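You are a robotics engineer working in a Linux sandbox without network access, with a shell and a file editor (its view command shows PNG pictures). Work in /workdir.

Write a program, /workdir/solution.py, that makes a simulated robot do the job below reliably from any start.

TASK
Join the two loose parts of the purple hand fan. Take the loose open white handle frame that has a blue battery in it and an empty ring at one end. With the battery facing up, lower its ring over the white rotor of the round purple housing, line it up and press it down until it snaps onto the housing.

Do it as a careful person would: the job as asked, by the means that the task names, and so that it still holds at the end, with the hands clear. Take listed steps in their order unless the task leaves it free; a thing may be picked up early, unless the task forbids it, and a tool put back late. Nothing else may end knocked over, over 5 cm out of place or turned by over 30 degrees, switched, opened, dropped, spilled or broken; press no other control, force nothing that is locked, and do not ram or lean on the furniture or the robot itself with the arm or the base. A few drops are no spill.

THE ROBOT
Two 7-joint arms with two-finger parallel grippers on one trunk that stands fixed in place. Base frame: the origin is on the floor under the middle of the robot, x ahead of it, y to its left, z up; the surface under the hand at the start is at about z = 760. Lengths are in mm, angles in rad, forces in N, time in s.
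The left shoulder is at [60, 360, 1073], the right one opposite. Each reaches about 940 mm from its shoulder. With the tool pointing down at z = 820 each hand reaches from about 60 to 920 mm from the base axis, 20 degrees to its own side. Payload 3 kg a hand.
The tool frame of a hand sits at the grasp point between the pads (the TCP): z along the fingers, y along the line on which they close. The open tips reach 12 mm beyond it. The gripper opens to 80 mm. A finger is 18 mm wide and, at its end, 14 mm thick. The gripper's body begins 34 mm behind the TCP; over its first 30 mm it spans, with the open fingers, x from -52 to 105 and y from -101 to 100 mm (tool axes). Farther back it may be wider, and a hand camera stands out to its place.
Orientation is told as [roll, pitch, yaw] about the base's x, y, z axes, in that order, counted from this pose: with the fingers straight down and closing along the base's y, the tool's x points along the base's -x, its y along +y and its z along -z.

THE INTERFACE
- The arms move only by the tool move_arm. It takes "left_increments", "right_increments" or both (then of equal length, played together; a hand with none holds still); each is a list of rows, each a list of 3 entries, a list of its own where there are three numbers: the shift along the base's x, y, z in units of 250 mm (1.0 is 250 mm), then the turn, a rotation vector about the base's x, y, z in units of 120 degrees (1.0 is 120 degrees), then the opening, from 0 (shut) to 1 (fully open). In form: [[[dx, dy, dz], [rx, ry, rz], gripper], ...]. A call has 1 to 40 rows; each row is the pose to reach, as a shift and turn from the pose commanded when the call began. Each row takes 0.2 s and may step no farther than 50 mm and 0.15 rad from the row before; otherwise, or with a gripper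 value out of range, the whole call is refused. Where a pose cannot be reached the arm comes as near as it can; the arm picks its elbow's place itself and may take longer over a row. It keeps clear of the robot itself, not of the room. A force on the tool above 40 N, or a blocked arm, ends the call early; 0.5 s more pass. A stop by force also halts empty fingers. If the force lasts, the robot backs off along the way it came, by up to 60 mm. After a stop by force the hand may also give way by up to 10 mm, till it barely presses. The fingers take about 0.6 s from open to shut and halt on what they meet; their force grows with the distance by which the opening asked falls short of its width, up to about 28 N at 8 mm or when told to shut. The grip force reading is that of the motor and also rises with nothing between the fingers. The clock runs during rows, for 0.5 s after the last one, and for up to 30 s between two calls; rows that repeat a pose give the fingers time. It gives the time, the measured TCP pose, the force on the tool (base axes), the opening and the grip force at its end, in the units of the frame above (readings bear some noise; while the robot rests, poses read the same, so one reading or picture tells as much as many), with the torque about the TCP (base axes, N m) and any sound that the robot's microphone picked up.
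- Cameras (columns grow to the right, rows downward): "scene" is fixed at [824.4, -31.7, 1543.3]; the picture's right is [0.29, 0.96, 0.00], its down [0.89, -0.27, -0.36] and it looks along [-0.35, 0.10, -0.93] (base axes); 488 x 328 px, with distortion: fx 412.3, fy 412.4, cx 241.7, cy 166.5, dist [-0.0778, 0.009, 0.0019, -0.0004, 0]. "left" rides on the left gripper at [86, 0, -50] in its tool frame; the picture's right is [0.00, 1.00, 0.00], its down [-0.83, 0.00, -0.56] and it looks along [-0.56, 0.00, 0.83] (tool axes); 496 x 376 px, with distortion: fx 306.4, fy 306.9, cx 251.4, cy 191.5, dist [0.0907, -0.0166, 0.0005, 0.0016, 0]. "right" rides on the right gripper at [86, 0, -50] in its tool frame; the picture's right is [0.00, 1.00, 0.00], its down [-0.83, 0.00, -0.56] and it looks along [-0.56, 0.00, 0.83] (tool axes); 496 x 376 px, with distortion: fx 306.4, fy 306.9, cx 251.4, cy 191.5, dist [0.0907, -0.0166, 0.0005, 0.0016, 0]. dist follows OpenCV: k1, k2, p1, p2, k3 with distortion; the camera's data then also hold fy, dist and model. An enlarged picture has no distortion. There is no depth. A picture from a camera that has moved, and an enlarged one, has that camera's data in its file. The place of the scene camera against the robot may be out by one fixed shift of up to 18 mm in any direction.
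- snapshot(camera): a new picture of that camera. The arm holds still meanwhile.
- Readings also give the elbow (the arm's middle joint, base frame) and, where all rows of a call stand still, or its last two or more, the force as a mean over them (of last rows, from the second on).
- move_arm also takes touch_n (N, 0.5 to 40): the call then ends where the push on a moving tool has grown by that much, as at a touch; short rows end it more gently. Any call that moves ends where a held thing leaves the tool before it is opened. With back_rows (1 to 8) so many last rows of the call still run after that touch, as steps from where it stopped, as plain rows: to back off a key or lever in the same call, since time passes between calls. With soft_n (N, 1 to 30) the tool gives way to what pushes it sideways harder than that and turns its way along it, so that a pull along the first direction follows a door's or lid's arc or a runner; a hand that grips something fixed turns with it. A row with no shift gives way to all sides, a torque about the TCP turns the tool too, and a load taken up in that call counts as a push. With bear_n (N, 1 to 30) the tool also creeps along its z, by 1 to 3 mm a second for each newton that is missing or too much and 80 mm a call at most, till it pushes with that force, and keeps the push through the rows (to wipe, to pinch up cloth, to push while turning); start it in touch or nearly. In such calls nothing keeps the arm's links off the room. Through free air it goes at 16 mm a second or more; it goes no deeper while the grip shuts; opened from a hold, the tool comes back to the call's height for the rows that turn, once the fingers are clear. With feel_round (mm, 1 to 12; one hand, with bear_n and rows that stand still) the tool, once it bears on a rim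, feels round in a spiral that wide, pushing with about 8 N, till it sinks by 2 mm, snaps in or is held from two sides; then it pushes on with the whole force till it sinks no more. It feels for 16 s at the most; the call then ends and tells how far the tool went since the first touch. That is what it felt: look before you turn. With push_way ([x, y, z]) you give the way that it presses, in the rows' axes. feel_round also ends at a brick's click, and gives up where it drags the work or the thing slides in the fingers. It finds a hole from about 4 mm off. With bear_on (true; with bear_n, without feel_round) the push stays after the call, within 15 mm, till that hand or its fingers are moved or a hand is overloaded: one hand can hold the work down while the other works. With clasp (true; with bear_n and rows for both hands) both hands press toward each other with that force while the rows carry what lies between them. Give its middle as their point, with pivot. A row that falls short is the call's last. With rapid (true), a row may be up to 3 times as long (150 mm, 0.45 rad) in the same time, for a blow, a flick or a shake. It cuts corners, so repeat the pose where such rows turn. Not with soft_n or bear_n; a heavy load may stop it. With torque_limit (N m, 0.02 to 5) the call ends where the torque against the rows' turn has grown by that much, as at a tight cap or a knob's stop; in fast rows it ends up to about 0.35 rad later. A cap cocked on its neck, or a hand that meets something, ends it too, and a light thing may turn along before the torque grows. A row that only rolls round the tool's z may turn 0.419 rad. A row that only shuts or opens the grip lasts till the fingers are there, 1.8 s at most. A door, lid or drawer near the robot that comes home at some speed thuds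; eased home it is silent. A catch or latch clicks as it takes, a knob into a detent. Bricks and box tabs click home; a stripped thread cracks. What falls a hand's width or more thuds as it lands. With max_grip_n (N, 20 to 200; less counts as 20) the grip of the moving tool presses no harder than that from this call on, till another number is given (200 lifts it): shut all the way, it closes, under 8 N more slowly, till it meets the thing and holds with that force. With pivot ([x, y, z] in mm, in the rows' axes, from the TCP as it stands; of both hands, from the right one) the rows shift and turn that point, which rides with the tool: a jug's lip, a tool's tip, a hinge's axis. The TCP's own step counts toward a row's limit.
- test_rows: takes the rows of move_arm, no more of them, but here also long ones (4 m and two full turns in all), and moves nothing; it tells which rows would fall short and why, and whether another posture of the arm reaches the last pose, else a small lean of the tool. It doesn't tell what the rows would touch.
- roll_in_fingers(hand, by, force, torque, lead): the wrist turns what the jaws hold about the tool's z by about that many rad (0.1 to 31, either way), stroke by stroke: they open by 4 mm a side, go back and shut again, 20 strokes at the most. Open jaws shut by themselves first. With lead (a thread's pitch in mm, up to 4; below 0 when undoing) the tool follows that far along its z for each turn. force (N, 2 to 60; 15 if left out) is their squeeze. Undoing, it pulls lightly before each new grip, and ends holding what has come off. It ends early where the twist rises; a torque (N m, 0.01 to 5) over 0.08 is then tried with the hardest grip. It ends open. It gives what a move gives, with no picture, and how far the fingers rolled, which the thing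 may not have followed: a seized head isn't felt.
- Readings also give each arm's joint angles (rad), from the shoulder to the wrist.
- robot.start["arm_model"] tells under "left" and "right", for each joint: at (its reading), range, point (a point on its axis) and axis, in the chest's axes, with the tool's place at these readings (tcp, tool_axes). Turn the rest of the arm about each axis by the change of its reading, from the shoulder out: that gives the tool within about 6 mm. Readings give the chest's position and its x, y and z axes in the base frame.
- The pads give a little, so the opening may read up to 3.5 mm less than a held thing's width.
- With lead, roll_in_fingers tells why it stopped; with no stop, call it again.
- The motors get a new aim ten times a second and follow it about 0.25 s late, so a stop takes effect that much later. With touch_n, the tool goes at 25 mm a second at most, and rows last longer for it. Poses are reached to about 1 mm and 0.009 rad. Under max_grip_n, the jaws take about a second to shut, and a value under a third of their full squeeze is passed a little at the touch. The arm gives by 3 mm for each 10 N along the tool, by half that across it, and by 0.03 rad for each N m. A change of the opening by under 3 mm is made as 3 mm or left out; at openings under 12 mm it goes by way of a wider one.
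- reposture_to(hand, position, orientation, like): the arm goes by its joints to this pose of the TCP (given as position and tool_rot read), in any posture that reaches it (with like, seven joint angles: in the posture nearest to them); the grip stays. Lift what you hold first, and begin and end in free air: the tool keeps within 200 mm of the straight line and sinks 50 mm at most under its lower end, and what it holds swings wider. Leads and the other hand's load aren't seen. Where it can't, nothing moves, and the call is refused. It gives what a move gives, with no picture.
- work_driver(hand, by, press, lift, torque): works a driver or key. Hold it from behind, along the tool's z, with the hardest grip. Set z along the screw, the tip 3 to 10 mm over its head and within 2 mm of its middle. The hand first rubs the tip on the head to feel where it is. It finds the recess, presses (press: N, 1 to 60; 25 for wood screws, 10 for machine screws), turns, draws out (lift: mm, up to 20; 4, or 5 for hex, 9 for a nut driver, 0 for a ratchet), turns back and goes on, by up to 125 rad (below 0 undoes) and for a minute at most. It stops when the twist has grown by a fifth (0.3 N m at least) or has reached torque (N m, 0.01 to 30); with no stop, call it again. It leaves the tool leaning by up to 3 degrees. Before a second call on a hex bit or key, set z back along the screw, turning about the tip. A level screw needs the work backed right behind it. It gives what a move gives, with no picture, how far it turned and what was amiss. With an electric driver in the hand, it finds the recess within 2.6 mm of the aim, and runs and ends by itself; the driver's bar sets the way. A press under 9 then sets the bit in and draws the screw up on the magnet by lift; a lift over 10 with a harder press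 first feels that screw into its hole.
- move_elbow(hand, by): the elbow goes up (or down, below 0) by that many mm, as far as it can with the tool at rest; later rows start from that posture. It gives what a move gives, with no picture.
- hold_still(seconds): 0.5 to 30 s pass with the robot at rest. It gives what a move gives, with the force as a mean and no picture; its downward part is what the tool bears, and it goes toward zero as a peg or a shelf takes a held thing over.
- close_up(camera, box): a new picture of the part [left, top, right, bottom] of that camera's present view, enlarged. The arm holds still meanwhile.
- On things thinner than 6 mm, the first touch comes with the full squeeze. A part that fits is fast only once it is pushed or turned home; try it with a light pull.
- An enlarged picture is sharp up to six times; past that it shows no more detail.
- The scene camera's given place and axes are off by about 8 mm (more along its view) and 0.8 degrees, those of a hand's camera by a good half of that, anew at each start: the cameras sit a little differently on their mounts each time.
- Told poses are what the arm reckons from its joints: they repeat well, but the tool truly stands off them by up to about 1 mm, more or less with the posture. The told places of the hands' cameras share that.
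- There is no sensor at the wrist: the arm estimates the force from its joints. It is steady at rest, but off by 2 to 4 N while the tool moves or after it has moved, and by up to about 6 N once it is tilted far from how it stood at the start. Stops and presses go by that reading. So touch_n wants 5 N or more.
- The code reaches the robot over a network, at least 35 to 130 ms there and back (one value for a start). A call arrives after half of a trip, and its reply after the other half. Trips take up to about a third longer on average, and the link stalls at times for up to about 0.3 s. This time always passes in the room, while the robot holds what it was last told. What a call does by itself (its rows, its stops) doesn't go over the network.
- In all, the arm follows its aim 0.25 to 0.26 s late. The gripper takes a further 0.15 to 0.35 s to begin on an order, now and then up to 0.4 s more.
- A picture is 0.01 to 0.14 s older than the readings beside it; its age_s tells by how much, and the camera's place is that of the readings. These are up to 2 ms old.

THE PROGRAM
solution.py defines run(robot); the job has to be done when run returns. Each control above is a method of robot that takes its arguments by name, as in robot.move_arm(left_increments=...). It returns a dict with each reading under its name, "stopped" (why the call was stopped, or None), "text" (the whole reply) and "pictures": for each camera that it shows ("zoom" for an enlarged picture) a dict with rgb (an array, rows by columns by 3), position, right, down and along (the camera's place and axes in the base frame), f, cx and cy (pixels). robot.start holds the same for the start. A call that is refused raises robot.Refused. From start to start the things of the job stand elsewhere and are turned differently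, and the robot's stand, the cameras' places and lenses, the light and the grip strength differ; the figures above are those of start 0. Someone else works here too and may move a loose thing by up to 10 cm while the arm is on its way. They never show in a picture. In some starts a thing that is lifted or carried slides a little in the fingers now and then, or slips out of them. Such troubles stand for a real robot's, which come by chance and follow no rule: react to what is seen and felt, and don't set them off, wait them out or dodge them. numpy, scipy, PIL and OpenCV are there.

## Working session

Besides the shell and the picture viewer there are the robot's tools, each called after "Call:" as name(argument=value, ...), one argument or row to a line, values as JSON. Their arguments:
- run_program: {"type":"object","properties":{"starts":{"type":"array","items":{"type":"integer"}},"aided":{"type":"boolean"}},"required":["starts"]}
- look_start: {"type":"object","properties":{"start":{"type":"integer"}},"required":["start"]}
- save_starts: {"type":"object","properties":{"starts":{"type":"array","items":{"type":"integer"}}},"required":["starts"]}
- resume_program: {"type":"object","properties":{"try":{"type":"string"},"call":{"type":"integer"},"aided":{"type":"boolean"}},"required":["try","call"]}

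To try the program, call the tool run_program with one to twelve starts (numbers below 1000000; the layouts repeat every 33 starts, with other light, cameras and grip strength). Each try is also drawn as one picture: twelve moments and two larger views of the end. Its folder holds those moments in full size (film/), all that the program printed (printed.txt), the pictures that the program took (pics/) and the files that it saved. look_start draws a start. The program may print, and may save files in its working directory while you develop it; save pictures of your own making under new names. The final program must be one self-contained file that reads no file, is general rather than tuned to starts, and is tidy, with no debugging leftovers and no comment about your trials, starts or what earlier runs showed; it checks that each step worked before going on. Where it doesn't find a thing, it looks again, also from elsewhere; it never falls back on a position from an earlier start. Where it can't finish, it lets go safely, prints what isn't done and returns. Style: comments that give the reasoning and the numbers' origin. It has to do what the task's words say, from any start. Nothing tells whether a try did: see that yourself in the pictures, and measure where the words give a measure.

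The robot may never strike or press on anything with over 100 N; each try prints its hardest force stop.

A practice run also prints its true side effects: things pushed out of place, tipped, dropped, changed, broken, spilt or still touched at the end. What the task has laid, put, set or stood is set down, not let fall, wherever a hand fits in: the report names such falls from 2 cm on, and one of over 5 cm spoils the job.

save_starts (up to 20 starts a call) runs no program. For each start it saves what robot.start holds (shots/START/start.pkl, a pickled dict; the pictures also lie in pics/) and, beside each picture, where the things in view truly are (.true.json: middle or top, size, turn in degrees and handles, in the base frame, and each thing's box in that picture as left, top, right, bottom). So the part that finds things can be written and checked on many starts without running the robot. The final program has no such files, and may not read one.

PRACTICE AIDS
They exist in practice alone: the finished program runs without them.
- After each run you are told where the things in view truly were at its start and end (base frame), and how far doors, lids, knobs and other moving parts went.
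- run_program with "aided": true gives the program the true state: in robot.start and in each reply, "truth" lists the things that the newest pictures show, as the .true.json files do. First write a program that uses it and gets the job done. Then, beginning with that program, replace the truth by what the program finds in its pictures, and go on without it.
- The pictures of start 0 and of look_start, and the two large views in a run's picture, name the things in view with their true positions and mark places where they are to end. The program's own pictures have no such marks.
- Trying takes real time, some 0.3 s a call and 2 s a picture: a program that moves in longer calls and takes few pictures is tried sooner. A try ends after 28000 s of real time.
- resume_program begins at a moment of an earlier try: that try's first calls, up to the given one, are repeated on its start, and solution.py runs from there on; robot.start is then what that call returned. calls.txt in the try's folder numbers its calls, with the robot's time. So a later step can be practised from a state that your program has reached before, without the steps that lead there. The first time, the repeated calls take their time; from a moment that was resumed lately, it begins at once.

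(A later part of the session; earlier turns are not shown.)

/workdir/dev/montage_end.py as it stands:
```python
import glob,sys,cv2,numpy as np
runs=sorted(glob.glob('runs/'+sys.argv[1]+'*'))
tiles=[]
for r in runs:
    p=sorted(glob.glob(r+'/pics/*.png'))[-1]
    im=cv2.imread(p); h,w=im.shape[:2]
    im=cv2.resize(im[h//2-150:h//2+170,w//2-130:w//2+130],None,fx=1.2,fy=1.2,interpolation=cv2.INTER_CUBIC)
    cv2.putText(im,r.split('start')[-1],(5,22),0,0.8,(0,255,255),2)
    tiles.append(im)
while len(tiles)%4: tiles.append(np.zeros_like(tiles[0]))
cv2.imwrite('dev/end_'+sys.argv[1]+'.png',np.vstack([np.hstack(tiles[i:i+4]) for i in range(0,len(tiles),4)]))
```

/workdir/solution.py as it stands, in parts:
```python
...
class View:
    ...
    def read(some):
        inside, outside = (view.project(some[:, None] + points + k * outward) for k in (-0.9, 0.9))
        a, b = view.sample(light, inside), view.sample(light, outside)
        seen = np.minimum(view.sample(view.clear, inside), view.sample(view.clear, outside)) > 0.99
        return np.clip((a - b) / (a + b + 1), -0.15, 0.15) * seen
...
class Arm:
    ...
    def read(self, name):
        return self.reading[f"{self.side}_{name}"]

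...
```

Call:
run_program(
  starts=[312,313,314,315,316,317,318,319,320],
)

```text
start 312: the program ran to its end; ended at 137 s after 70 calls; force stops 0; side effects: none; picture: runs/128_start312/film.png
truly, at the start (base frame, mm): motor housing middle [649.0, -98.0, 773.0], turned 154.0 degrees; battery cell middle [733.0, 3.0, 772.0], turned -135.0 degrees; square hanging loop middle [593.0, -262.0, 761.0], turned 159.0 degrees; handle frame middle [757.0, -22.0, 771.0], turned -135.0 degrees; fan button middle [755.0, -44.0, 768.0], slid to -0.0 (shut 0.0, open 1.0); motor lead middle [661.0, -61.0, 770.0]; fan rotor middle [649.0, -98.0, 793.0], turned to -0.0 degrees (shut 0.0, open 360.0); motor plug middle [655.0, -47.0, 749.0], turned 143.0 degrees; small screw middle [479.0, -450.0, 761.0], turned 16.0 degrees; cooling plate middle [695.0, -94.0, 762.0], turned 88.0 degrees; small screw middle [486.0, -473.0, 761.0], turned 36.0 degrees; small screw middle [494.0, -477.0, 761.0], turned -109.0 degrees; small screw middle [470.0, -480.0, 761.0], turned -159.0 degrees; small screw middle [490.0, -479.0, 761.0], turned -123.0 degrees; small screw middle [482.0, -486.0, 761.0], turned -118.0 degrees; small screw middle [495.0, -487.0, 761.0], turned 71.0 degrees
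truly, at the end (base frame, mm): motor housing middle [650.0, -89.0, 776.0], turned 134.0 degrees; driver bit middle [503.0, -595.0, 778.0], turned to 0.0 degrees (shut 0.0, open 360.0); driver lever middle [413.0, -550.0, 802.0], turned to -0.0 degrees (shut 0.0, open 7.0); screw tray middle [634.0, -443.0, 773.0], turned -129.0 degrees; electric screwdriver middle [405.0, -546.0, 778.0], turned -116.0 degrees; screw tray middle [709.0, -396.0, 773.0], turned -131.0 degrees; air speed tester middle [456.0, -821.0, 778.0], turned -135.0 degrees; fan rotor middle [301.0, -683.0, 796.0], turned to -0.0 degrees (shut 0.0, open 360.0); rear shell middle [263.0, -650.0, 793.0], turned -131.0 degrees; square hanging loop middle [593.0, -262.0, 761.0], turned 159.0 degrees; hand fan middle [303.0, -685.0, 776.0], turned -131.0 degrees; handle frame middle [263.0, -650.0, 781.0], turned -131.0 degrees; long carton flap middle [664.0, 336.0, 648.0], turned to 215.6 degrees (shut 0.0, open 180.0)
truly, parts that move: fan button slides from 0 (shut) to 1 (open) mm: -0 at the start, -0 to -0 on the way, -0 at the end; fan rotor turns from 0 (shut) to 360 (open) degrees: -0 at the start, -0 to 0.9 on the way, -0 at the end; fan rotor turns from 0 (shut) to 360 (open) degrees: -0 at the start, -0 to -0 on the way, -0 at the end; fan rotor turns from 0 (shut) to 360 (open) degrees: -0 at the start, -0 to -0 on the way, -0 at the end; long carton flap turns from 0 (shut) to 180 (open) degrees: 215.6 at the start, 215.6 to 215.6 on the way, 215.6 at the end; driver bit turns from 0 (shut) to 360 (open) degrees: 0 at the start, 0 to 0 on the way, 0 at the end; driver lever turns from 0 (shut) to 7 (open) degrees: -0 at the start, -0 to -0 on the way, -0 at the end; fan rotor turns from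 0 (shut) to 360 (open) degrees: -0 at the start, -0 to -0 on the way, -0 at the end
The frame is snapped onto the housing.

start 313: the program ran to its end; ended at 188 s after 85 calls; force stops 0; side effects: none; picture: runs/128_start313/film.png
truly, at the start (base frame, mm): motor housing middle [832.0, -194.0, 773.0], turned -54.0 degrees; direction slide middle [428.0, -452.0, 799.0], slid to 0.0 (shut 0.0, open 6.0); small screw middle [541.0, -409.0, 761.0], turned -159.0 degrees; driver lever middle [484.0, -479.0, 802.0], turned to -0.0 degrees (shut 0.0, open 7.0); small screw middle [550.0, -436.0, 761.0], turned -162.0 degrees; electric screwdriver middle [475.0, -475.0, 778.0], turned -116.0 degrees; battery cell middle [803.0, 74.0, 772.0], turned -135.0 degrees; square hanging loop middle [664.0, -191.0, 761.0], turned 159.0 degrees; handle frame middle [828.0, 49.0, 771.0], turned -135.0 degrees; screw tray middle [705.0, -373.0, 773.0], turned -129.0 degrees; driver bit middle [574.0, -524.0, 778.0], turned to 0.0 degrees (shut 0.0, open 360.0); screw tray middle [780.0, -325.0, 773.0], turned -131.0 degrees; motor lead middle [803.0, -223.0, 775.0]; motor plug middle [801.0, -246.0, 763.0], turned -66.0 degrees; cooling plate middle [790.0, -175.0, 762.0], turned -120.0 degrees; round hanging loop middle [871.0, -77.0, 769.0], turned -115.0 degrees
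truly, at the end (base frame, mm): motor housing middle [820.0, -193.0, 776.0], turned -62.0 degrees; driver bit middle [574.0, -524.0, 778.0], turned to 0.0 degrees (shut 0.0, open 360.0); driver lever middle [484.0, -479.0, 802.0], turned to -0.0 degrees (shut 0.0, open 7.0); electric screwdriver middle [475.0, -475.0, 778.0], turned -116.0 degrees; small screw middle [591.0, -453.0, 761.0], turned -149.0 degrees; small screw middle [591.0, -447.0, 761.0], turned 141.0 degrees; small screw middle [567.0, -436.0, 761.0], turned -166.0 degrees; small screw middle [597.0, -437.0, 761.0], turned -124.0 degrees; small screw middle [559.0, -437.0, 761.0], turned 126.0 degrees; small screw middle [550.0, -436.0, 761.0], turned -162.0 degrees; small screw middle [581.0, -433.0, 761.0], turned 81.0 degrees; small screw middle [590.0, -432.0, 761.0], turned 91.0 degrees; small screw middle [561.0, -430.0, 761.0], turned -26.0 degrees; small screw middle [574.0, -428.0, 761.0], turned -6.0 degrees; small screw middle [563.0, -427.0, 761.0], turned 150.0 degrees; small screw middle [553.0, -427.0, 761.0], turned 115.0 degrees
truly, parts that move: direction slide slides from 0 (shut) to 6 (open) mm: 0 at the start, 0 to 0 on the way, 0 at the end; driver lever turns from 0 (shut) to 7 (open) degrees: -0 at the start, -0 to -0 on the way, -0 at the end; driver bit turns from 0 (shut) to 360 (open) degrees: 0 at the start, 0 to 0 on the way, 0 at the end; fan rotor turns from 0 (shut) to 360 (open) degrees: 0 at the start, 0 to 0.4 on the way, 0.4 at the end; long carton flap turns from 0 (shut) to 180 (open) degrees: 215.6 at the start, 215.6 to 215.6 on the way, 215.6 at the end; fan rotor turns from 0 (shut) to 360 (open) degrees: 0 at the start, 0 to 0 on the way, 0 at the end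; fan rotor turns from 0 (shut) to 360 (open) degrees: -0 at the start, -0 to -0 on the way, -0 at the end; fan button slides from 0 (shut) to 1 (open) mm: -0 at the start, -0 to -0 on the way, -0 at the end
The frame is snapped onto the housing.

start 314: the program ran to its end; ended at 85 s after 47 calls; force stops 0; side effects: none; picture: runs/128_start314/film.png
truly, at the start (base frame, mm): motor housing middle [796.0, -328.0, 773.0], turned -120.0 degrees; square hanging loop middle [629.0, -297.0, 761.0], turned 159.0 degrees; small screw middle [515.0, -485.0, 761.0], turned 16.0 degrees; small screw middle [521.0, -508.0, 761.0], turned 36.0 degrees; small screw middle [529.0, -513.0, 761.0], turned -109.0 degrees; small screw middle [525.0, -514.0, 761.0], turned -123.0 degrees; small screw middle [505.0, -515.0, 761.0], turned -159.0 degrees; small screw middle [518.0, -521.0, 761.0], turned -118.0 degrees; small screw middle [530.0, -522.0, 761.0], turned 71.0 degrees; small screw middle [524.0, -524.0, 761.0], turned 50.0 degrees; small screw middle [536.0, -522.0, 761.0], turned 28.0 degrees; battery cell middle [768.0, -32.0, 772.0], turned -135.0 degrees; small screw middle [504.0, -529.0, 761.0], turned 36.0 degrees; small screw middle [527.0, -529.0, 761.0], turned -23.0 degrees; small screw middle [537.0, -529.0, 761.0], turned 142.0 degrees; small screw middle [544.0, -528.0, 761.0], turned -67.0 degrees
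truly, at the end (base frame, mm): motor housing middle [796.0, -326.0, 776.0], turned -122.0 degrees; driver lever middle [449.0, -585.0, 802.0], turned to -0.0 degrees (shut 0.0, open 7.0); driver bit middle [539.0, -630.0, 778.0], turned to 0.0 degrees (shut 0.0, open 360.0); small screw middle [562.0, -543.0, 761.0], turned -124.0 degrees; small screw middle [556.0, -553.0, 761.0], turned 141.0 degrees; small screw middle [556.0, -559.0, 761.0], turned -149.0 degrees; small screw middle [554.0, -538.0, 761.0], turned 91.0 degrees; small screw middle [552.0, -527.0, 761.0], turned -94.0 degrees; small screw middle [545.0, -539.0, 761.0], turned 81.0 degrees; small screw middle [544.0, -528.0, 761.0], turned -67.0 degrees; small screw middle [538.0, -534.0, 761.0], turned -6.0 degrees; small screw middle [537.0, -529.0, 761.0], turned 142.0 degrees; small screw middle [532.0, -542.0, 761.0], turned -166.0 degrees; small screw middle [536.0, -522.0, 761.0], turned 28.0 degrees; small screw middle [526.0, -536.0, 761.0], turned -26.0 degrees; small screw middle [527.0, -533.0, 761.0], turned 150.0 degrees
truly, parts that move: fan rotor turns from 0 (shut) to 360 (open) degrees: 0 at the start, 0 to 0 on the way, 0 at the end; fan rotor turns from 0 (shut) to 360 (open) degrees: -0 at the start, -0 to -0 on the way, -0 at the end; fan button slides from 0 (shut) to 1 (open) mm: -0 at the start, -0 to -0 on the way, -0 at the end; fan rotor turns from 0 (shut) to 360 (open) degrees: 0 at the start, 0 to 0.3 on the way, 0.3 at the end; fan rotor turns from 0 (shut) to 360 (open) degrees: 0 at the start, 0 to 0 on the way, 0 at the end; driver lever turns from 0 (shut) to 7 (open) degrees: -0 at the start, -0 to -0 on the way, -0 at the end; driver bit turns from 0 (shut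) to 360 (open) degrees: 0 at the start, 0 to 0 on the way, 0 at the end
The frame is snapped onto the housing.

start 315: the program ran to its end; ended at 133 s after 64 calls; force stops 0; side effects: none; picture: runs/128_start315/film.png
truly, at the start (base frame, mm): motor housing middle [695.0, -88.0, 773.0], turned 119.0 degrees; square hanging loop middle [629.0, -226.0, 761.0], turned 159.0 degrees; fan rotor middle [695.0, -88.0, 793.0], turned to 0.0 degrees (shut 0.0, open 360.0); battery cell middle [768.0, 38.0, 772.0], turned -135.0 degrees; small screw middle [514.0, -414.0, 761.0], turned 16.0 degrees; cooling plate middle [735.0, -111.0, 762.0], turned 53.0 degrees; motor lead middle [726.0, -62.0, 775.0]; motor plug middle [732.0, -40.0, 763.0], turned 107.0 degrees; handle frame middle [793.0, 14.0, 771.0], turned -135.0 degrees; small screw middle [521.0, -438.0, 761.0], turned 36.0 degrees; small screw middle [529.0, -442.0, 761.0], turned -109.0 degrees; screw tray middle [670.0, -408.0, 773.0], turned -129.0 degrees; fan button middle [790.0, -9.0, 768.0], slid to -0.0 (shut 0.0, open 1.0); screw tray middle [745.0, -360.0, 773.0], turned -131.0 degrees; driver lever middle [448.0, -515.0, 802.0], turned to -0.0 degrees (shut 0.0, open 7.0); electric screwdriver middle [440.0, -510.0, 778.0], turned -116.0 degrees
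truly, at the end (base frame, mm): motor housing middle [692.0, -100.0, 776.0], turned 145.0 degrees; driver bit middle [539.0, -559.0, 778.0], turned to 0.0 degrees (shut 0.0, open 360.0); driver lever middle [448.0, -515.0, 802.0], turned to -0.0 degrees (shut 0.0, open 7.0); small screw middle [556.0, -489.0, 761.0], turned -149.0 degrees; small screw middle [556.0, -482.0, 761.0], turned 141.0 degrees; small screw middle [561.0, -472.0, 761.0], turned -124.0 degrees; small screw middle [554.0, -468.0, 761.0], turned 91.0 degrees; small screw middle [545.0, -469.0, 761.0], turned 81.0 degrees; small screw middle [532.0, -471.0, 761.0], turned -166.0 degrees; small screw middle [538.0, -464.0, 761.0], turned -6.0 degrees; small screw middle [552.0, -456.0, 761.0], turned -94.0 degrees; small screw middle [544.0, -457.0, 761.0], turned -67.0 degrees; small screw middle [537.0, -458.0, 761.0], turned 142.0 degrees; small screw middle [536.0, -452.0, 761.0], turned 28.0 degrees; electric screwdriver middle [440.0, -510.0, 778.0], turned -116.0 degrees; screw tray middle [670.0, -408.0, 773.0], turned -129.0 degrees
truly, parts that move: fan rotor turns from 0 (shut) to 360 (open) degrees: 0 at the start, 0 to 0.3 on the way, 0.3 at the end; fan button slides from 0 (shut) to 1 (open) mm: -0 at the start, -0 to -0 on the way, -0 at the end; driver lever turns from 0 (shut) to 7 (open) degrees: -0 at the start, -0 to -0 on the way, -0 at the end; fan rotor turns from 0 (shut) to 360 (open) degrees: 0 at the start, 0 to 0 on the way, 0 at the end; fan rotor turns from 0 (shut) to 360 (open) degrees: -0 at the start, -0 to -0 on the way, -0 at the end; driver bit turns from 0 (shut) to 360 (open) degrees: 0 at the start, 0 to 0 on the way, 0 at the end; long carton flap turns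 from 0 (shut) to 180 (open) degrees: 215.6 at the start, 215.6 to 215.6 on the way, 215.6 at the end; fan rotor turns from 0 (shut) to 360 (open) degrees: -0 at the start, -0 to -0 on the way, -0 at the end
The frame is snapped onto the housing.

start 316: the program ran to its end; ended at 135 s after 64 calls; force stops 0; side effects: none; picture: runs/128_start316/film.png
truly, at the start (base frame, mm): motor housing middle [747.0, -46.0, 773.0], turned 169.0 degrees; square hanging loop middle [664.0, -191.0, 761.0], turned 159.0 degrees; screw tray middle [705.0, -373.0, 773.0], turned -129.0 degrees; screw tray middle [780.0, -325.0, 773.0], turned -131.0 degrees; fan rotor middle [747.0, -46.0, 793.0], turned to 0.0 degrees (shut 0.0, open 360.0); motor lead middle [747.0, -5.0, 775.0]; cooling plate middle [790.0, -30.0, 762.0], turned 103.0 degrees; motor plug middle [734.0, 14.0, 763.0], turned 157.0 degrees; round hanging loop middle [871.0, -77.0, 769.0], turned -115.0 degrees; fan button middle [826.0, 27.0, 768.0], slid to -0.0 (shut 0.0, open 1.0); handle frame middle [950.0, -114.0, 781.0], turned -115.0 degrees; battery cell middle [803.0, 74.0, 772.0], turned -135.0 degrees; fan button middle [955.0, -136.0, 780.0], slid to -0.0 (shut 0.0, open 1.0); rear shell middle [950.0, -114.0, 793.0], turned -115.0 degrees; handle frame middle [828.0, 49.0, 771.0], turned -135.0 degrees; fan rotor middle [995.0, -135.0, 796.0], turned to -0.0 degrees (shut 0.0, open 360.0)
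truly, at the end (base frame, mm): motor housing middle [726.0, -45.0, 776.0], turned 150.0 degrees; driver bit middle [574.0, -524.0, 778.0], turned to 0.0 degrees (shut 0.0, open 360.0); driver lever middle [484.0, -479.0, 802.0], turned to -0.0 degrees (shut 0.0, open 7.0); electric screwdriver middle [475.0, -475.0, 778.0], turned -116.0 degrees; small screw middle [591.0, -453.0, 761.0], turned -149.0 degrees; small screw middle [591.0, -447.0, 761.0], turned 141.0 degrees; small screw middle [567.0, -436.0, 761.0], turned -166.0 degrees; small screw middle [597.0, -437.0, 761.0], turned -124.0 degrees; small screw middle [559.0, -437.0, 761.0], turned 126.0 degrees; small screw middle [550.0, -436.0, 761.0], turned -162.0 degrees; small screw middle [581.0, -433.0, 761.0], turned 81.0 degrees; small screw middle [590.0, -432.0, 761.0], turned 91.0 degrees; small screw middle [561.0, -430.0, 761.0], turned -26.0 degrees; small screw middle [574.0, -428.0, 761.0], turned -6.0 degrees; small screw middle [563.0, -427.0, 761.0], turned 150.0 degrees; small screw middle [553.0, -427.0, 761.0], turned 115.0 degrees
truly, parts that move: fan rotor turns from 0 (shut) to 360 (open) degrees: 0 at the start, 0 to 0 on the way, 0 at the end; fan button slides from 0 (shut) to 1 (open) mm: -0 at the start, -0 to -0 on the way, -0 at the end; fan rotor turns from 0 (shut) to 360 (open) degrees: -0 at the start, -0 to -0 on the way, -0 at the end; long carton flap turns from 0 (shut) to 180 (open) degrees: 215.6 at the start, 215.6 to 215.6 on the way, 215.6 at the end; fan rotor turns from 0 (shut) to 360 (open) degrees: 0 at the start, 0 to 0 on the way, 0 at the end; fan rotor turns from 0 (shut) to 360 (open) degrees: 0 at the start, 0 to 0 on the way, 0 at the end; fan rotor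 turns from 0 (shut) to 360 (open) degrees: -0.1 at the start, -0.1 to -0.1 on the way, -0.1 at the end; fan rotor turns from 0 (shut) to 360 (open) degrees: -0.1 at the start, -0.1 to -0.1 on the way, -0.1 at the end
The frame is snapped onto the housing.

start 317: the program ran to its end; ended at 103 s after 52 calls; force stops 0; side effects: none; picture: runs/128_start317/film.png
truly, at the start (base frame, mm): motor housing middle [586.0, 186.0, 773.0], turned -95.0 degrees; driver lever middle [631.0, -47.0, 802.0], turned to -0.0 degrees (shut 0.0, open 7.0); direction slide middle [572.0, -67.0, 799.0], slid to 0.0 (shut 0.0, open 6.0); electric screwdriver middle [622.0, -50.0, 778.0], turned -71.0 degrees; small screw middle [622.0, 43.0, 761.0], turned -114.0 degrees; small screw middle [635.0, 47.0, 761.0], turned -73.0 degrees; small screw middle [607.0, 71.0, 761.0], turned 61.0 degrees; driver bit middle [727.0, -15.0, 778.0], turned to 0.0 degrees (shut 0.0, open 360.0); fan rotor middle [586.0, 186.0, 793.0], turned to 0.0 degrees (shut 0.0, open 360.0); motor lead middle [545.0, 182.0, 775.0]; motor plug middle [528.0, 167.0, 763.0], turned -107.0 degrees; rear shell middle [596.0, -224.0, 793.0], turned -86.0 degrees; fan rotor middle [646.0, -220.0, 796.0], turned to -0.0 degrees (shut 0.0, open 360.0); screw tray middle [712.0, 185.0, 773.0], turned -84.0 degrees; handle frame middle [596.0, -224.0, 781.0], turned -86.0 degrees; hand fan middle [648.0, -220.0, 776.0], turned -86.0 degrees
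truly, at the end (base frame, mm): motor housing middle [586.0, 186.0, 776.0], turned -95.0 degrees; packed fan box middle [575.0, -605.0, 799.0], turned -90.0 degrees; rear shell middle [599.0, -498.0, 779.0], turned -92.0 degrees; box lid middle [575.0, -761.0, 881.0], turned to 100.0 degrees (shut 0.0, open 170.0); round hanging loop middle [620.0, 511.0, 769.0], turned -70.0 degrees; rear shell middle [702.0, 541.0, 793.0], turned -70.0 degrees; fan rotor middle [636.0, -420.0, 796.0], turned to 0.0 degrees (shut 0.0, open 360.0); fan button middle [601.0, -439.0, 780.0], slid to -0.0 (shut 0.0, open 1.0); motor lead middle [602.0, -423.0, 787.0]; handle frame middle [702.0, 541.0, 781.0], turned -70.0 degrees; motor plug middle [593.0, -415.0, 784.0], turned -88.0 degrees; battery cell middle [551.0, -423.0, 777.0], turned -88.0 degrees; handle frame middle [586.0, -422.0, 781.0], turned -88.0 degrees; fan rotor middle [749.0, 558.0, 796.0], turned to -0.0 degrees (shut 0.0, open 360.0); rubber stamp middle [735.0, -585.0, 798.0], turned -90.0 degrees; empty fan box middle [575.0, -715.0, 799.0], turned -90.0 degrees
truly, parts that move: driver lever turns from 0 (shut) to 7 (open) degrees: -0 at the start, -0 to -0 on the way, -0 at the end; direction slide slides from 0 (shut) to 6 (open) mm: 0 at the start, 0 to 0 on the way, 0 at the end; driver bit turns from 0 (shut) to 360 (open) degrees: 0 at the start, 0 to 0 on the way, 0 at the end; fan rotor turns from 0 (shut) to 360 (open) degrees: 0 at the start, 0 to 0 on the way, 0 at the end; fan rotor turns from 0 (shut) to 360 (open) degrees: -0 at the start, -0 to -0 on the way, -0 at the end; fan rotor turns from 0 (shut) to 360 (open) degrees: -0 at the start, -0.1 to -0 on the way, -0.1 at the end; fan button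 slides from 0 (shut) to 1 (open) mm: -0 at the start, -0 to -0 on the way, -0 at the end; fan rotor turns from 0 (shut) to 360 (open) degrees: -0 at the start, -0 to -0 on the way, -0 at the end
The frame is snapped onto the housing.

start 318: the program ran to its end; ended at 209 s after 103 calls; force stops 0; side effects: none; picture: runs/128_start318/film.png
truly, at the start (base frame, mm): motor housing middle [817.0, -214.0, 773.0], turned -113.0 degrees; small screw middle [505.0, -445.0, 761.0], turned -159.0 degrees; small screw middle [518.0, -462.0, 761.0], turned 115.0 degrees; square hanging loop middle [629.0, -226.0, 761.0], turned 159.0 degrees; driver lever middle [448.0, -514.0, 802.0], turned to -0.0 degrees (shut 0.0, open 7.0); small screw middle [545.0, -469.0, 761.0], turned 81.0 degrees; screw tray middle [670.0, -408.0, 773.0], turned -129.0 degrees; electric screwdriver middle [440.0, -510.0, 778.0], turned -116.0 degrees; driver bit middle [539.0, -559.0, 778.0], turned to 0.0 degrees (shut 0.0, open 360.0); battery cell middle [768.0, 38.0, 772.0], turned -135.0 degrees; screw tray middle [745.0, -360.0, 773.0], turned -131.0 degrees; handle frame middle [793.0, 14.0, 771.0], turned -135.0 degrees; motor plug middle [756.0, -215.0, 763.0], turned -125.0 degrees; motor lead middle [777.0, -205.0, 775.0]; fan button middle [790.0, -8.0, 768.0], slid to -0.0 (shut 0.0, open 1.0); fan rotor middle [817.0, -214.0, 793.0], turned to 0.0 degrees (shut 0.0, open 360.0)
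truly, at the end (base frame, mm): motor housing middle [818.0, -215.0, 776.0], turned -114.0 degrees; driver bit middle [539.0, -559.0, 778.0], turned to 0.0 degrees (shut 0.0, open 360.0); small screw middle [556.0, -489.0, 761.0], turned -149.0 degrees; small screw middle [556.0, -482.0, 761.0], turned 141.0 degrees; small screw middle [562.0, -472.0, 761.0], turned -124.0 degrees; small screw middle [554.0, -468.0, 761.0], turned 91.0 degrees; small screw middle [545.0, -469.0, 761.0], turned 81.0 degrees; small screw middle [538.0, -464.0, 761.0], turned -6.0 degrees; small screw middle [552.0, -456.0, 761.0], turned -94.0 degrees; small screw middle [544.0, -457.0, 761.0], turned -67.0 degrees; electric screwdriver middle [440.0, -510.0, 778.0], turned -116.0 degrees; screw tray middle [670.0, -408.0, 773.0], turned -129.0 degrees; air speed tester middle [492.0, -786.0, 778.0], turned -135.0 degrees; vane wheel middle [560.0, -800.0, 783.0], turned to 0.0 degrees (shut 0.0, open 360.0); screw tray middle [745.0, -360.0, 773.0], turned -131.0 degrees; rear shell middle [734.0, 622.0, 663.0], turned 135.0 degrees
truly, parts that move: driver lever turns from 0 (shut) to 7 (open) degrees: -0 at the start, -0 to -0 on the way, -0 at the end; driver bit turns from 0 (shut) to 360 (open) degrees: 0 at the start, 0 to 0 on the way, 0 at the end; fan button slides from 0 (shut) to 1 (open) mm: -0 at the start, -0 to -0 on the way, -0 at the end; fan rotor turns from 0 (shut) to 360 (open) degrees: 0 at the start, -1.1 to 0 on the way, -1 at the end; fan rotor turns from 0 (shut) to 360 (open) degrees: 0 at the start, 0 to 0 on the way, 0 at the end; fan rotor turns from 0 (shut) to 360 (open) degrees: -0 at the start, -0 to -0 on the way, -0 at the end; long carton flap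 turns from 0 (shut) to 180 (open) degrees: 215.6 at the start, 215.6 to 215.6 on the way, 215.6 at the end; outer carton flap turns from 0 (shut) to 180 (open) degrees: 213.6 at the start, 213.6 to 213.6 on the way, 213.6 at the end
Trouble: the left arm was stopped: stopped in row 8 (left hand): the held thing left the tool; the commanded pose is now the measured one.
The frame is snapped onto the housing.

start 319: the program ran to its end; ended at 108 s after 52 calls; force stops 0; side effects: none; picture: runs/128_start319/film.png
truly, at the start (base frame, mm): motor housing middle [791.0, -320.0, 773.0], turned 83.0 degrees; square hanging loop middle [593.0, -262.0, 761.0], turned 159.0 degrees; small screw middle [479.0, -450.0, 761.0], turned 16.0 degrees; small screw middle [486.0, -473.0, 761.0], turned 36.0 degrees; small screw middle [494.0, -477.0, 761.0], turned -109.0 degrees; small screw middle [490.0, -479.0, 761.0], turned -123.0 degrees; small screw middle [495.0, -487.0, 761.0], turned 71.0 degrees; screw tray middle [634.0, -443.0, 773.0], turned -129.0 degrees; small screw middle [500.0, -487.0, 761.0], turned 28.0 degrees; small screw middle [470.0, -480.0, 761.0], turned -159.0 degrees; small screw middle [488.0, -488.0, 761.0], turned 50.0 degrees; small screw middle [482.0, -486.0, 761.0], turned -118.0 degrees; small screw middle [509.0, -493.0, 761.0], turned -67.0 degrees; small screw middle [502.0, -494.0, 761.0], turned 142.0 degrees; small screw middle [491.0, -494.0, 761.0], turned -23.0 degrees; small screw middle [503.0, -499.0, 761.0], turned -6.0 degrees
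truly, at the end (base frame, mm): motor housing middle [792.0, -321.0, 776.0], turned 84.0 degrees; driver bit middle [503.0, -595.0, 778.0], turned to 0.0 degrees (shut 0.0, open 360.0); small screw middle [521.0, -524.0, 761.0], turned -149.0 degrees; small screw middle [521.0, -517.0, 761.0], turned 141.0 degrees; small screw middle [526.0, -507.0, 761.0], turned -124.0 degrees; small screw middle [519.0, -503.0, 761.0], turned 91.0 degrees; small screw middle [517.0, -492.0, 761.0], turned -94.0 degrees; driver lever middle [413.0, -550.0, 802.0], turned to -0.0 degrees (shut 0.0, open 7.0); screw tray middle [634.0, -443.0, 773.0], turned -129.0 degrees; electric screwdriver middle [405.0, -546.0, 778.0], turned -116.0 degrees; screw tray middle [709.0, -396.0, 773.0], turned -131.0 degrees; air speed tester middle [456.0, -821.0, 778.0], turned -135.0 degrees; rear shell middle [698.0, 587.0, 663.0], turned 135.0 degrees; rear shell middle [676.0, 635.0, 663.0], turned -45.0 degrees; fan rotor middle [795.0, -321.0, 796.0], turned to -0.1 degrees (shut 0.0, open 360.0); square hanging loop middle [593.0, -262.0, 761.0], turned 159.0 degrees
truly, parts that move: fan rotor turns from 0 (shut) to 360 (open) degrees: 0 at the start, 0 to 0 on the way, 0 at the end; fan rotor turns from 0 (shut) to 360 (open) degrees: -0 at the start, -0 to -0 on the way, -0 at the end; fan button slides from 0 (shut) to 1 (open) mm: -0 at the start, -0 to -0 on the way, -0 at the end; fan rotor turns from 0 (shut) to 360 (open) degrees: 0 at the start, -0.1 to 0 on the way, -0.1 at the end; driver bit turns from 0 (shut) to 360 (open) degrees: 0 at the start, 0 to 0 on the way, 0 at the end; driver lever turns from 0 (shut) to 7 (open) degrees: -0 at the start, -0 to -0 on the way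, -0 at the end
The frame is snapped onto the housing.

start 320: the program ran to its end; ended at 70 s after 44 calls; force stops 0; side effects: none; picture: runs/128_start320/film.png
truly, at the start (base frame, mm): motor housing middle [705.0, -83.0, 773.0], turned 151.0 degrees; square hanging loop middle [593.0, -262.0, 761.0], turned 159.0 degrees; battery cell middle [733.0, 3.0, 772.0], turned -135.0 degrees; fan rotor middle [705.0, -83.0, 793.0], turned to 0.0 degrees (shut 0.0, open 360.0); screw tray middle [634.0, -443.0, 773.0], turned -129.0 degrees; motor plug middle [711.0, -22.0, 763.0], turned 139.0 degrees; screw tray middle [709.0, -396.0, 773.0], turned -131.0 degrees; motor lead middle [718.0, -44.0, 775.0]; handle frame middle [757.0, -22.0, 771.0], turned -135.0 degrees; fan button middle [755.0, -44.0, 768.0], slid to -0.0 (shut 0.0, open 1.0); cooling plate middle [751.0, -81.0, 762.0], turned 85.0 degrees; round hanging loop middle [800.0, -147.0, 769.0], turned -115.0 degrees; long carton flap middle [664.0, 336.0, 648.0], turned to 215.6 degrees (shut 0.0, open 180.0); outer carton flap middle [672.0, 333.0, 622.0], turned to 213.6 degrees (shut 0.0, open 180.0); handle frame middle [879.0, -185.0, 781.0], turned -115.0 degrees; rear shell middle [879.0, -185.0, 793.0], turned -115.0 degrees
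truly, at the end (base frame, mm): motor housing middle [706.0, -82.0, 776.0], turned 151.0 degrees; driver bit middle [504.0, -595.0, 778.0], turned to 0.0 degrees (shut 0.0, open 360.0); screw tray middle [634.0, -443.0, 773.0], turned -129.0 degrees; electric screwdriver middle [405.0, -546.0, 778.0], turned -116.0 degrees; screw tray middle [709.0, -396.0, 773.0], turned -131.0 degrees; air speed tester middle [457.0, -821.0, 778.0], turned -135.0 degrees; rear shell middle [698.0, 587.0, 663.0], turned 135.0 degrees; rear shell middle [676.0, 635.0, 663.0], turned -45.0 degrees; square hanging loop middle [593.0, -262.0, 761.0], turned 159.0 degrees; rear shell middle [772.0, 516.0, 663.0], turned 135.0 degrees; rear shell middle [748.0, 563.0, 663.0], turned -45.0 degrees; rear shell middle [822.0, 493.0, 663.0], turned -44.0 degrees; long carton flap middle [664.0, 336.0, 648.0], turned to 215.6 degrees (shut 0.0, open 180.0)
truly, parts that move: fan rotor turns from 0 (shut) to 360 (open) degrees: 0 at the start, 0 to 0 on the way, 0 at the end; fan button slides from 0 (shut) to 1 (open) mm: -0 at the start, -0 to -0 on the way, -0 at the end; long carton flap turns from 0 (shut) to 180 (open) degrees: 215.6 at the start, 215.6 to 215.6 on the way, 215.6 at the end; outer carton flap turns from 0 (shut) to 180 (open) degrees: 213.6 at the start, 213.6 to 213.6 on the way, 213.6 at the end; fan rotor turns from 0 (shut) to 360 (open) degrees: 0 at the start, 0 to 0.3 on the way, 0 at the end; fan rotor turns from 0 (shut) to 360 (open) degrees: -0 at the start, -0 to -0 on the way, -0 at the end; fan rotor turns from 0 (shut) to 360 (open) degrees: 0.2 at the start, 0.2 to 0.2 on the way, 0.2 at the end; driver bit turns from 0 (shut) to 360 (open) degrees: 0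 at the start, 0 to 0 on the way, 0 at the end
The frame is snapped onto the housing.
```

```bash
cd /workdir; cmp solution.py dev/final_candidate_8.py && echo "final == candidate_8"; grep -n "open(\|pickle\|truth\|imwrite\|imread\|np.load\|np.save\|^import\|^from" solution.py; grep -niE "#.*(trial|start [0-9]|earlier run|layout|debug|todo)" solution.py; grep -n "print(" solution.py; python - <<'E'
import ast,re
s=open('/workdir/solution.py').read(); t=ast.parse(s)
names=[n.name for n in ast.walk(t) if isinstance(n,(ast.FunctionDef,ast.ClassDef))]+[x.id for n in t.body if isinstance(n,ast.Assign) for tg in n.targets for x in ast.walk(tg) if isinstance(x,ast.Name)]
print('unused:',[n for n in set(names) if len(re.findall(r'\b'+n+r'\b',s))<2 and n not in('run',)])
E
grep -c "left the tool" runs/12[678]_*/printed.txt | grep -v ":0"; grep -h "Trouble\|No snap" runs/12[678]_*/printed.txt | grep -v "left the tool"; for d in runs/12[678]_*; do cmp -s $d/solution.py solution.py || echo differs $d; done
python dev/montage_end.py 127; python dev/montage_end.py 128; python -c "
import cv2, numpy as np
a,b=cv2.imread('dev/end_127.png'),cv2.imread('dev/end_128.png'); h=max(a.shape[0],b.shape[0])
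p=lambda x:np.pad(x,((0,h-x.shape[0]),(0,0),(0,0)))
cv2.imwrite('dev/end_both.png',cv2.resize(np.hstack([p(a),p(b)]),None,fx=.62,fy=.62,interpolation=cv2.INTER_AREA))"
```

```text
final == candidate_8
6:from collections import Counter, namedtuple
7:from contextlib import suppress
9:import cv2
10:import numpy as np
11:from scipy import ndimage
12:from scipy.spatial.transform import Rotation
1607:            print("No snap was heard at this press.")
1746:                print(f"While laying the frame down: {reason}.")
1767:            print(f"Trouble: {trouble}.")
1781:    print("The frame is snapped onto the housing." if job.snapped else
unused: []
runs/126_start294/printed.txt:3
runs/127_start300/printed.txt:1
runs/127_start305/printed.txt:3
runs/127_start307/printed.txt:1
runs/128_start318/printed.txt:1
Trouble: the ring is not where the hand should hold it.
```

View /workdir/dev/end_both.png

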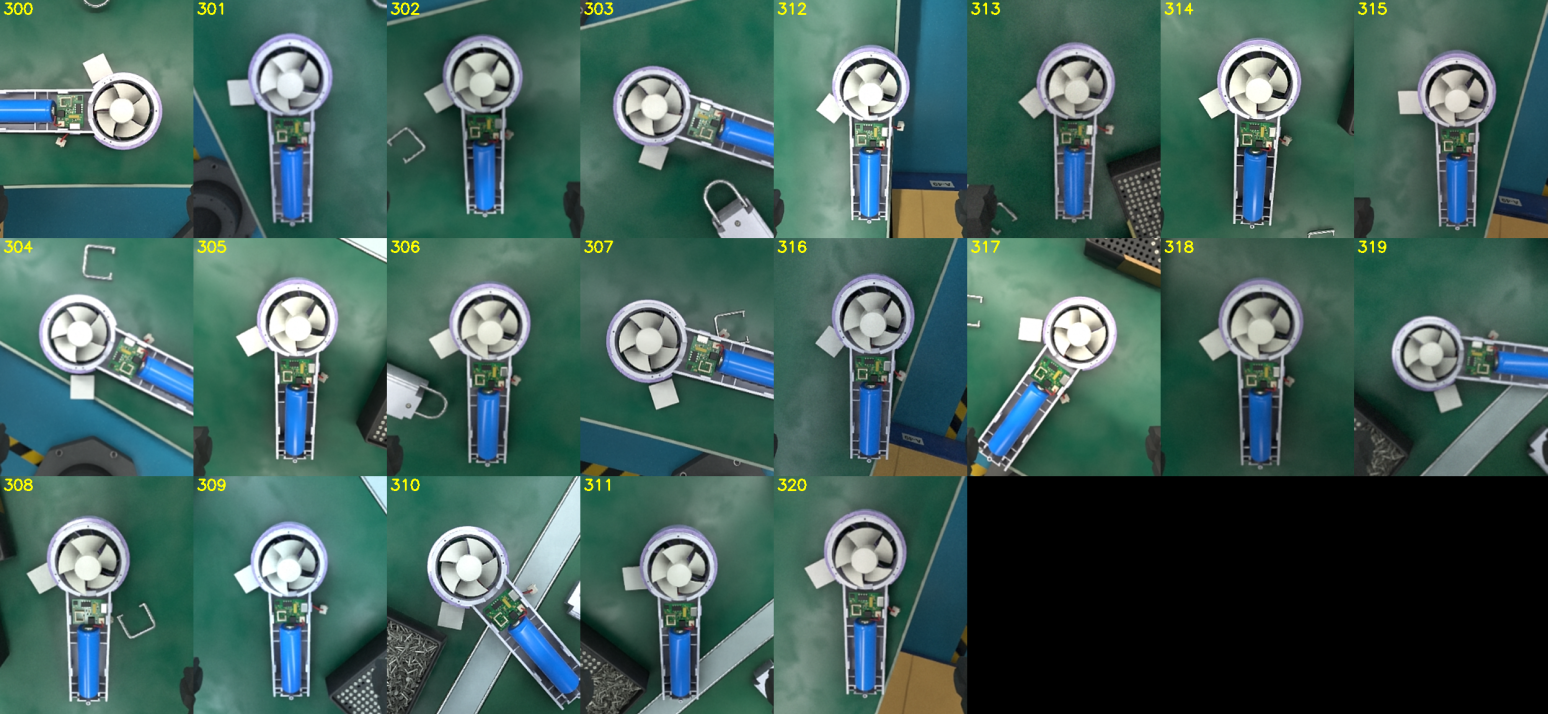

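```bash
cd /workdir && cmp solution.py dev/final_candidate_8.py && echo identical && python3 -c "import ast,sys; ast.parse(open('solution.py').read()); print('parses')" && wc -l solution.py && grep -nE "open\(|pickle|imwrite|imread|truth|\.save\(" solution.py || true
```

```text
identical
parses
1782 solution.py
```

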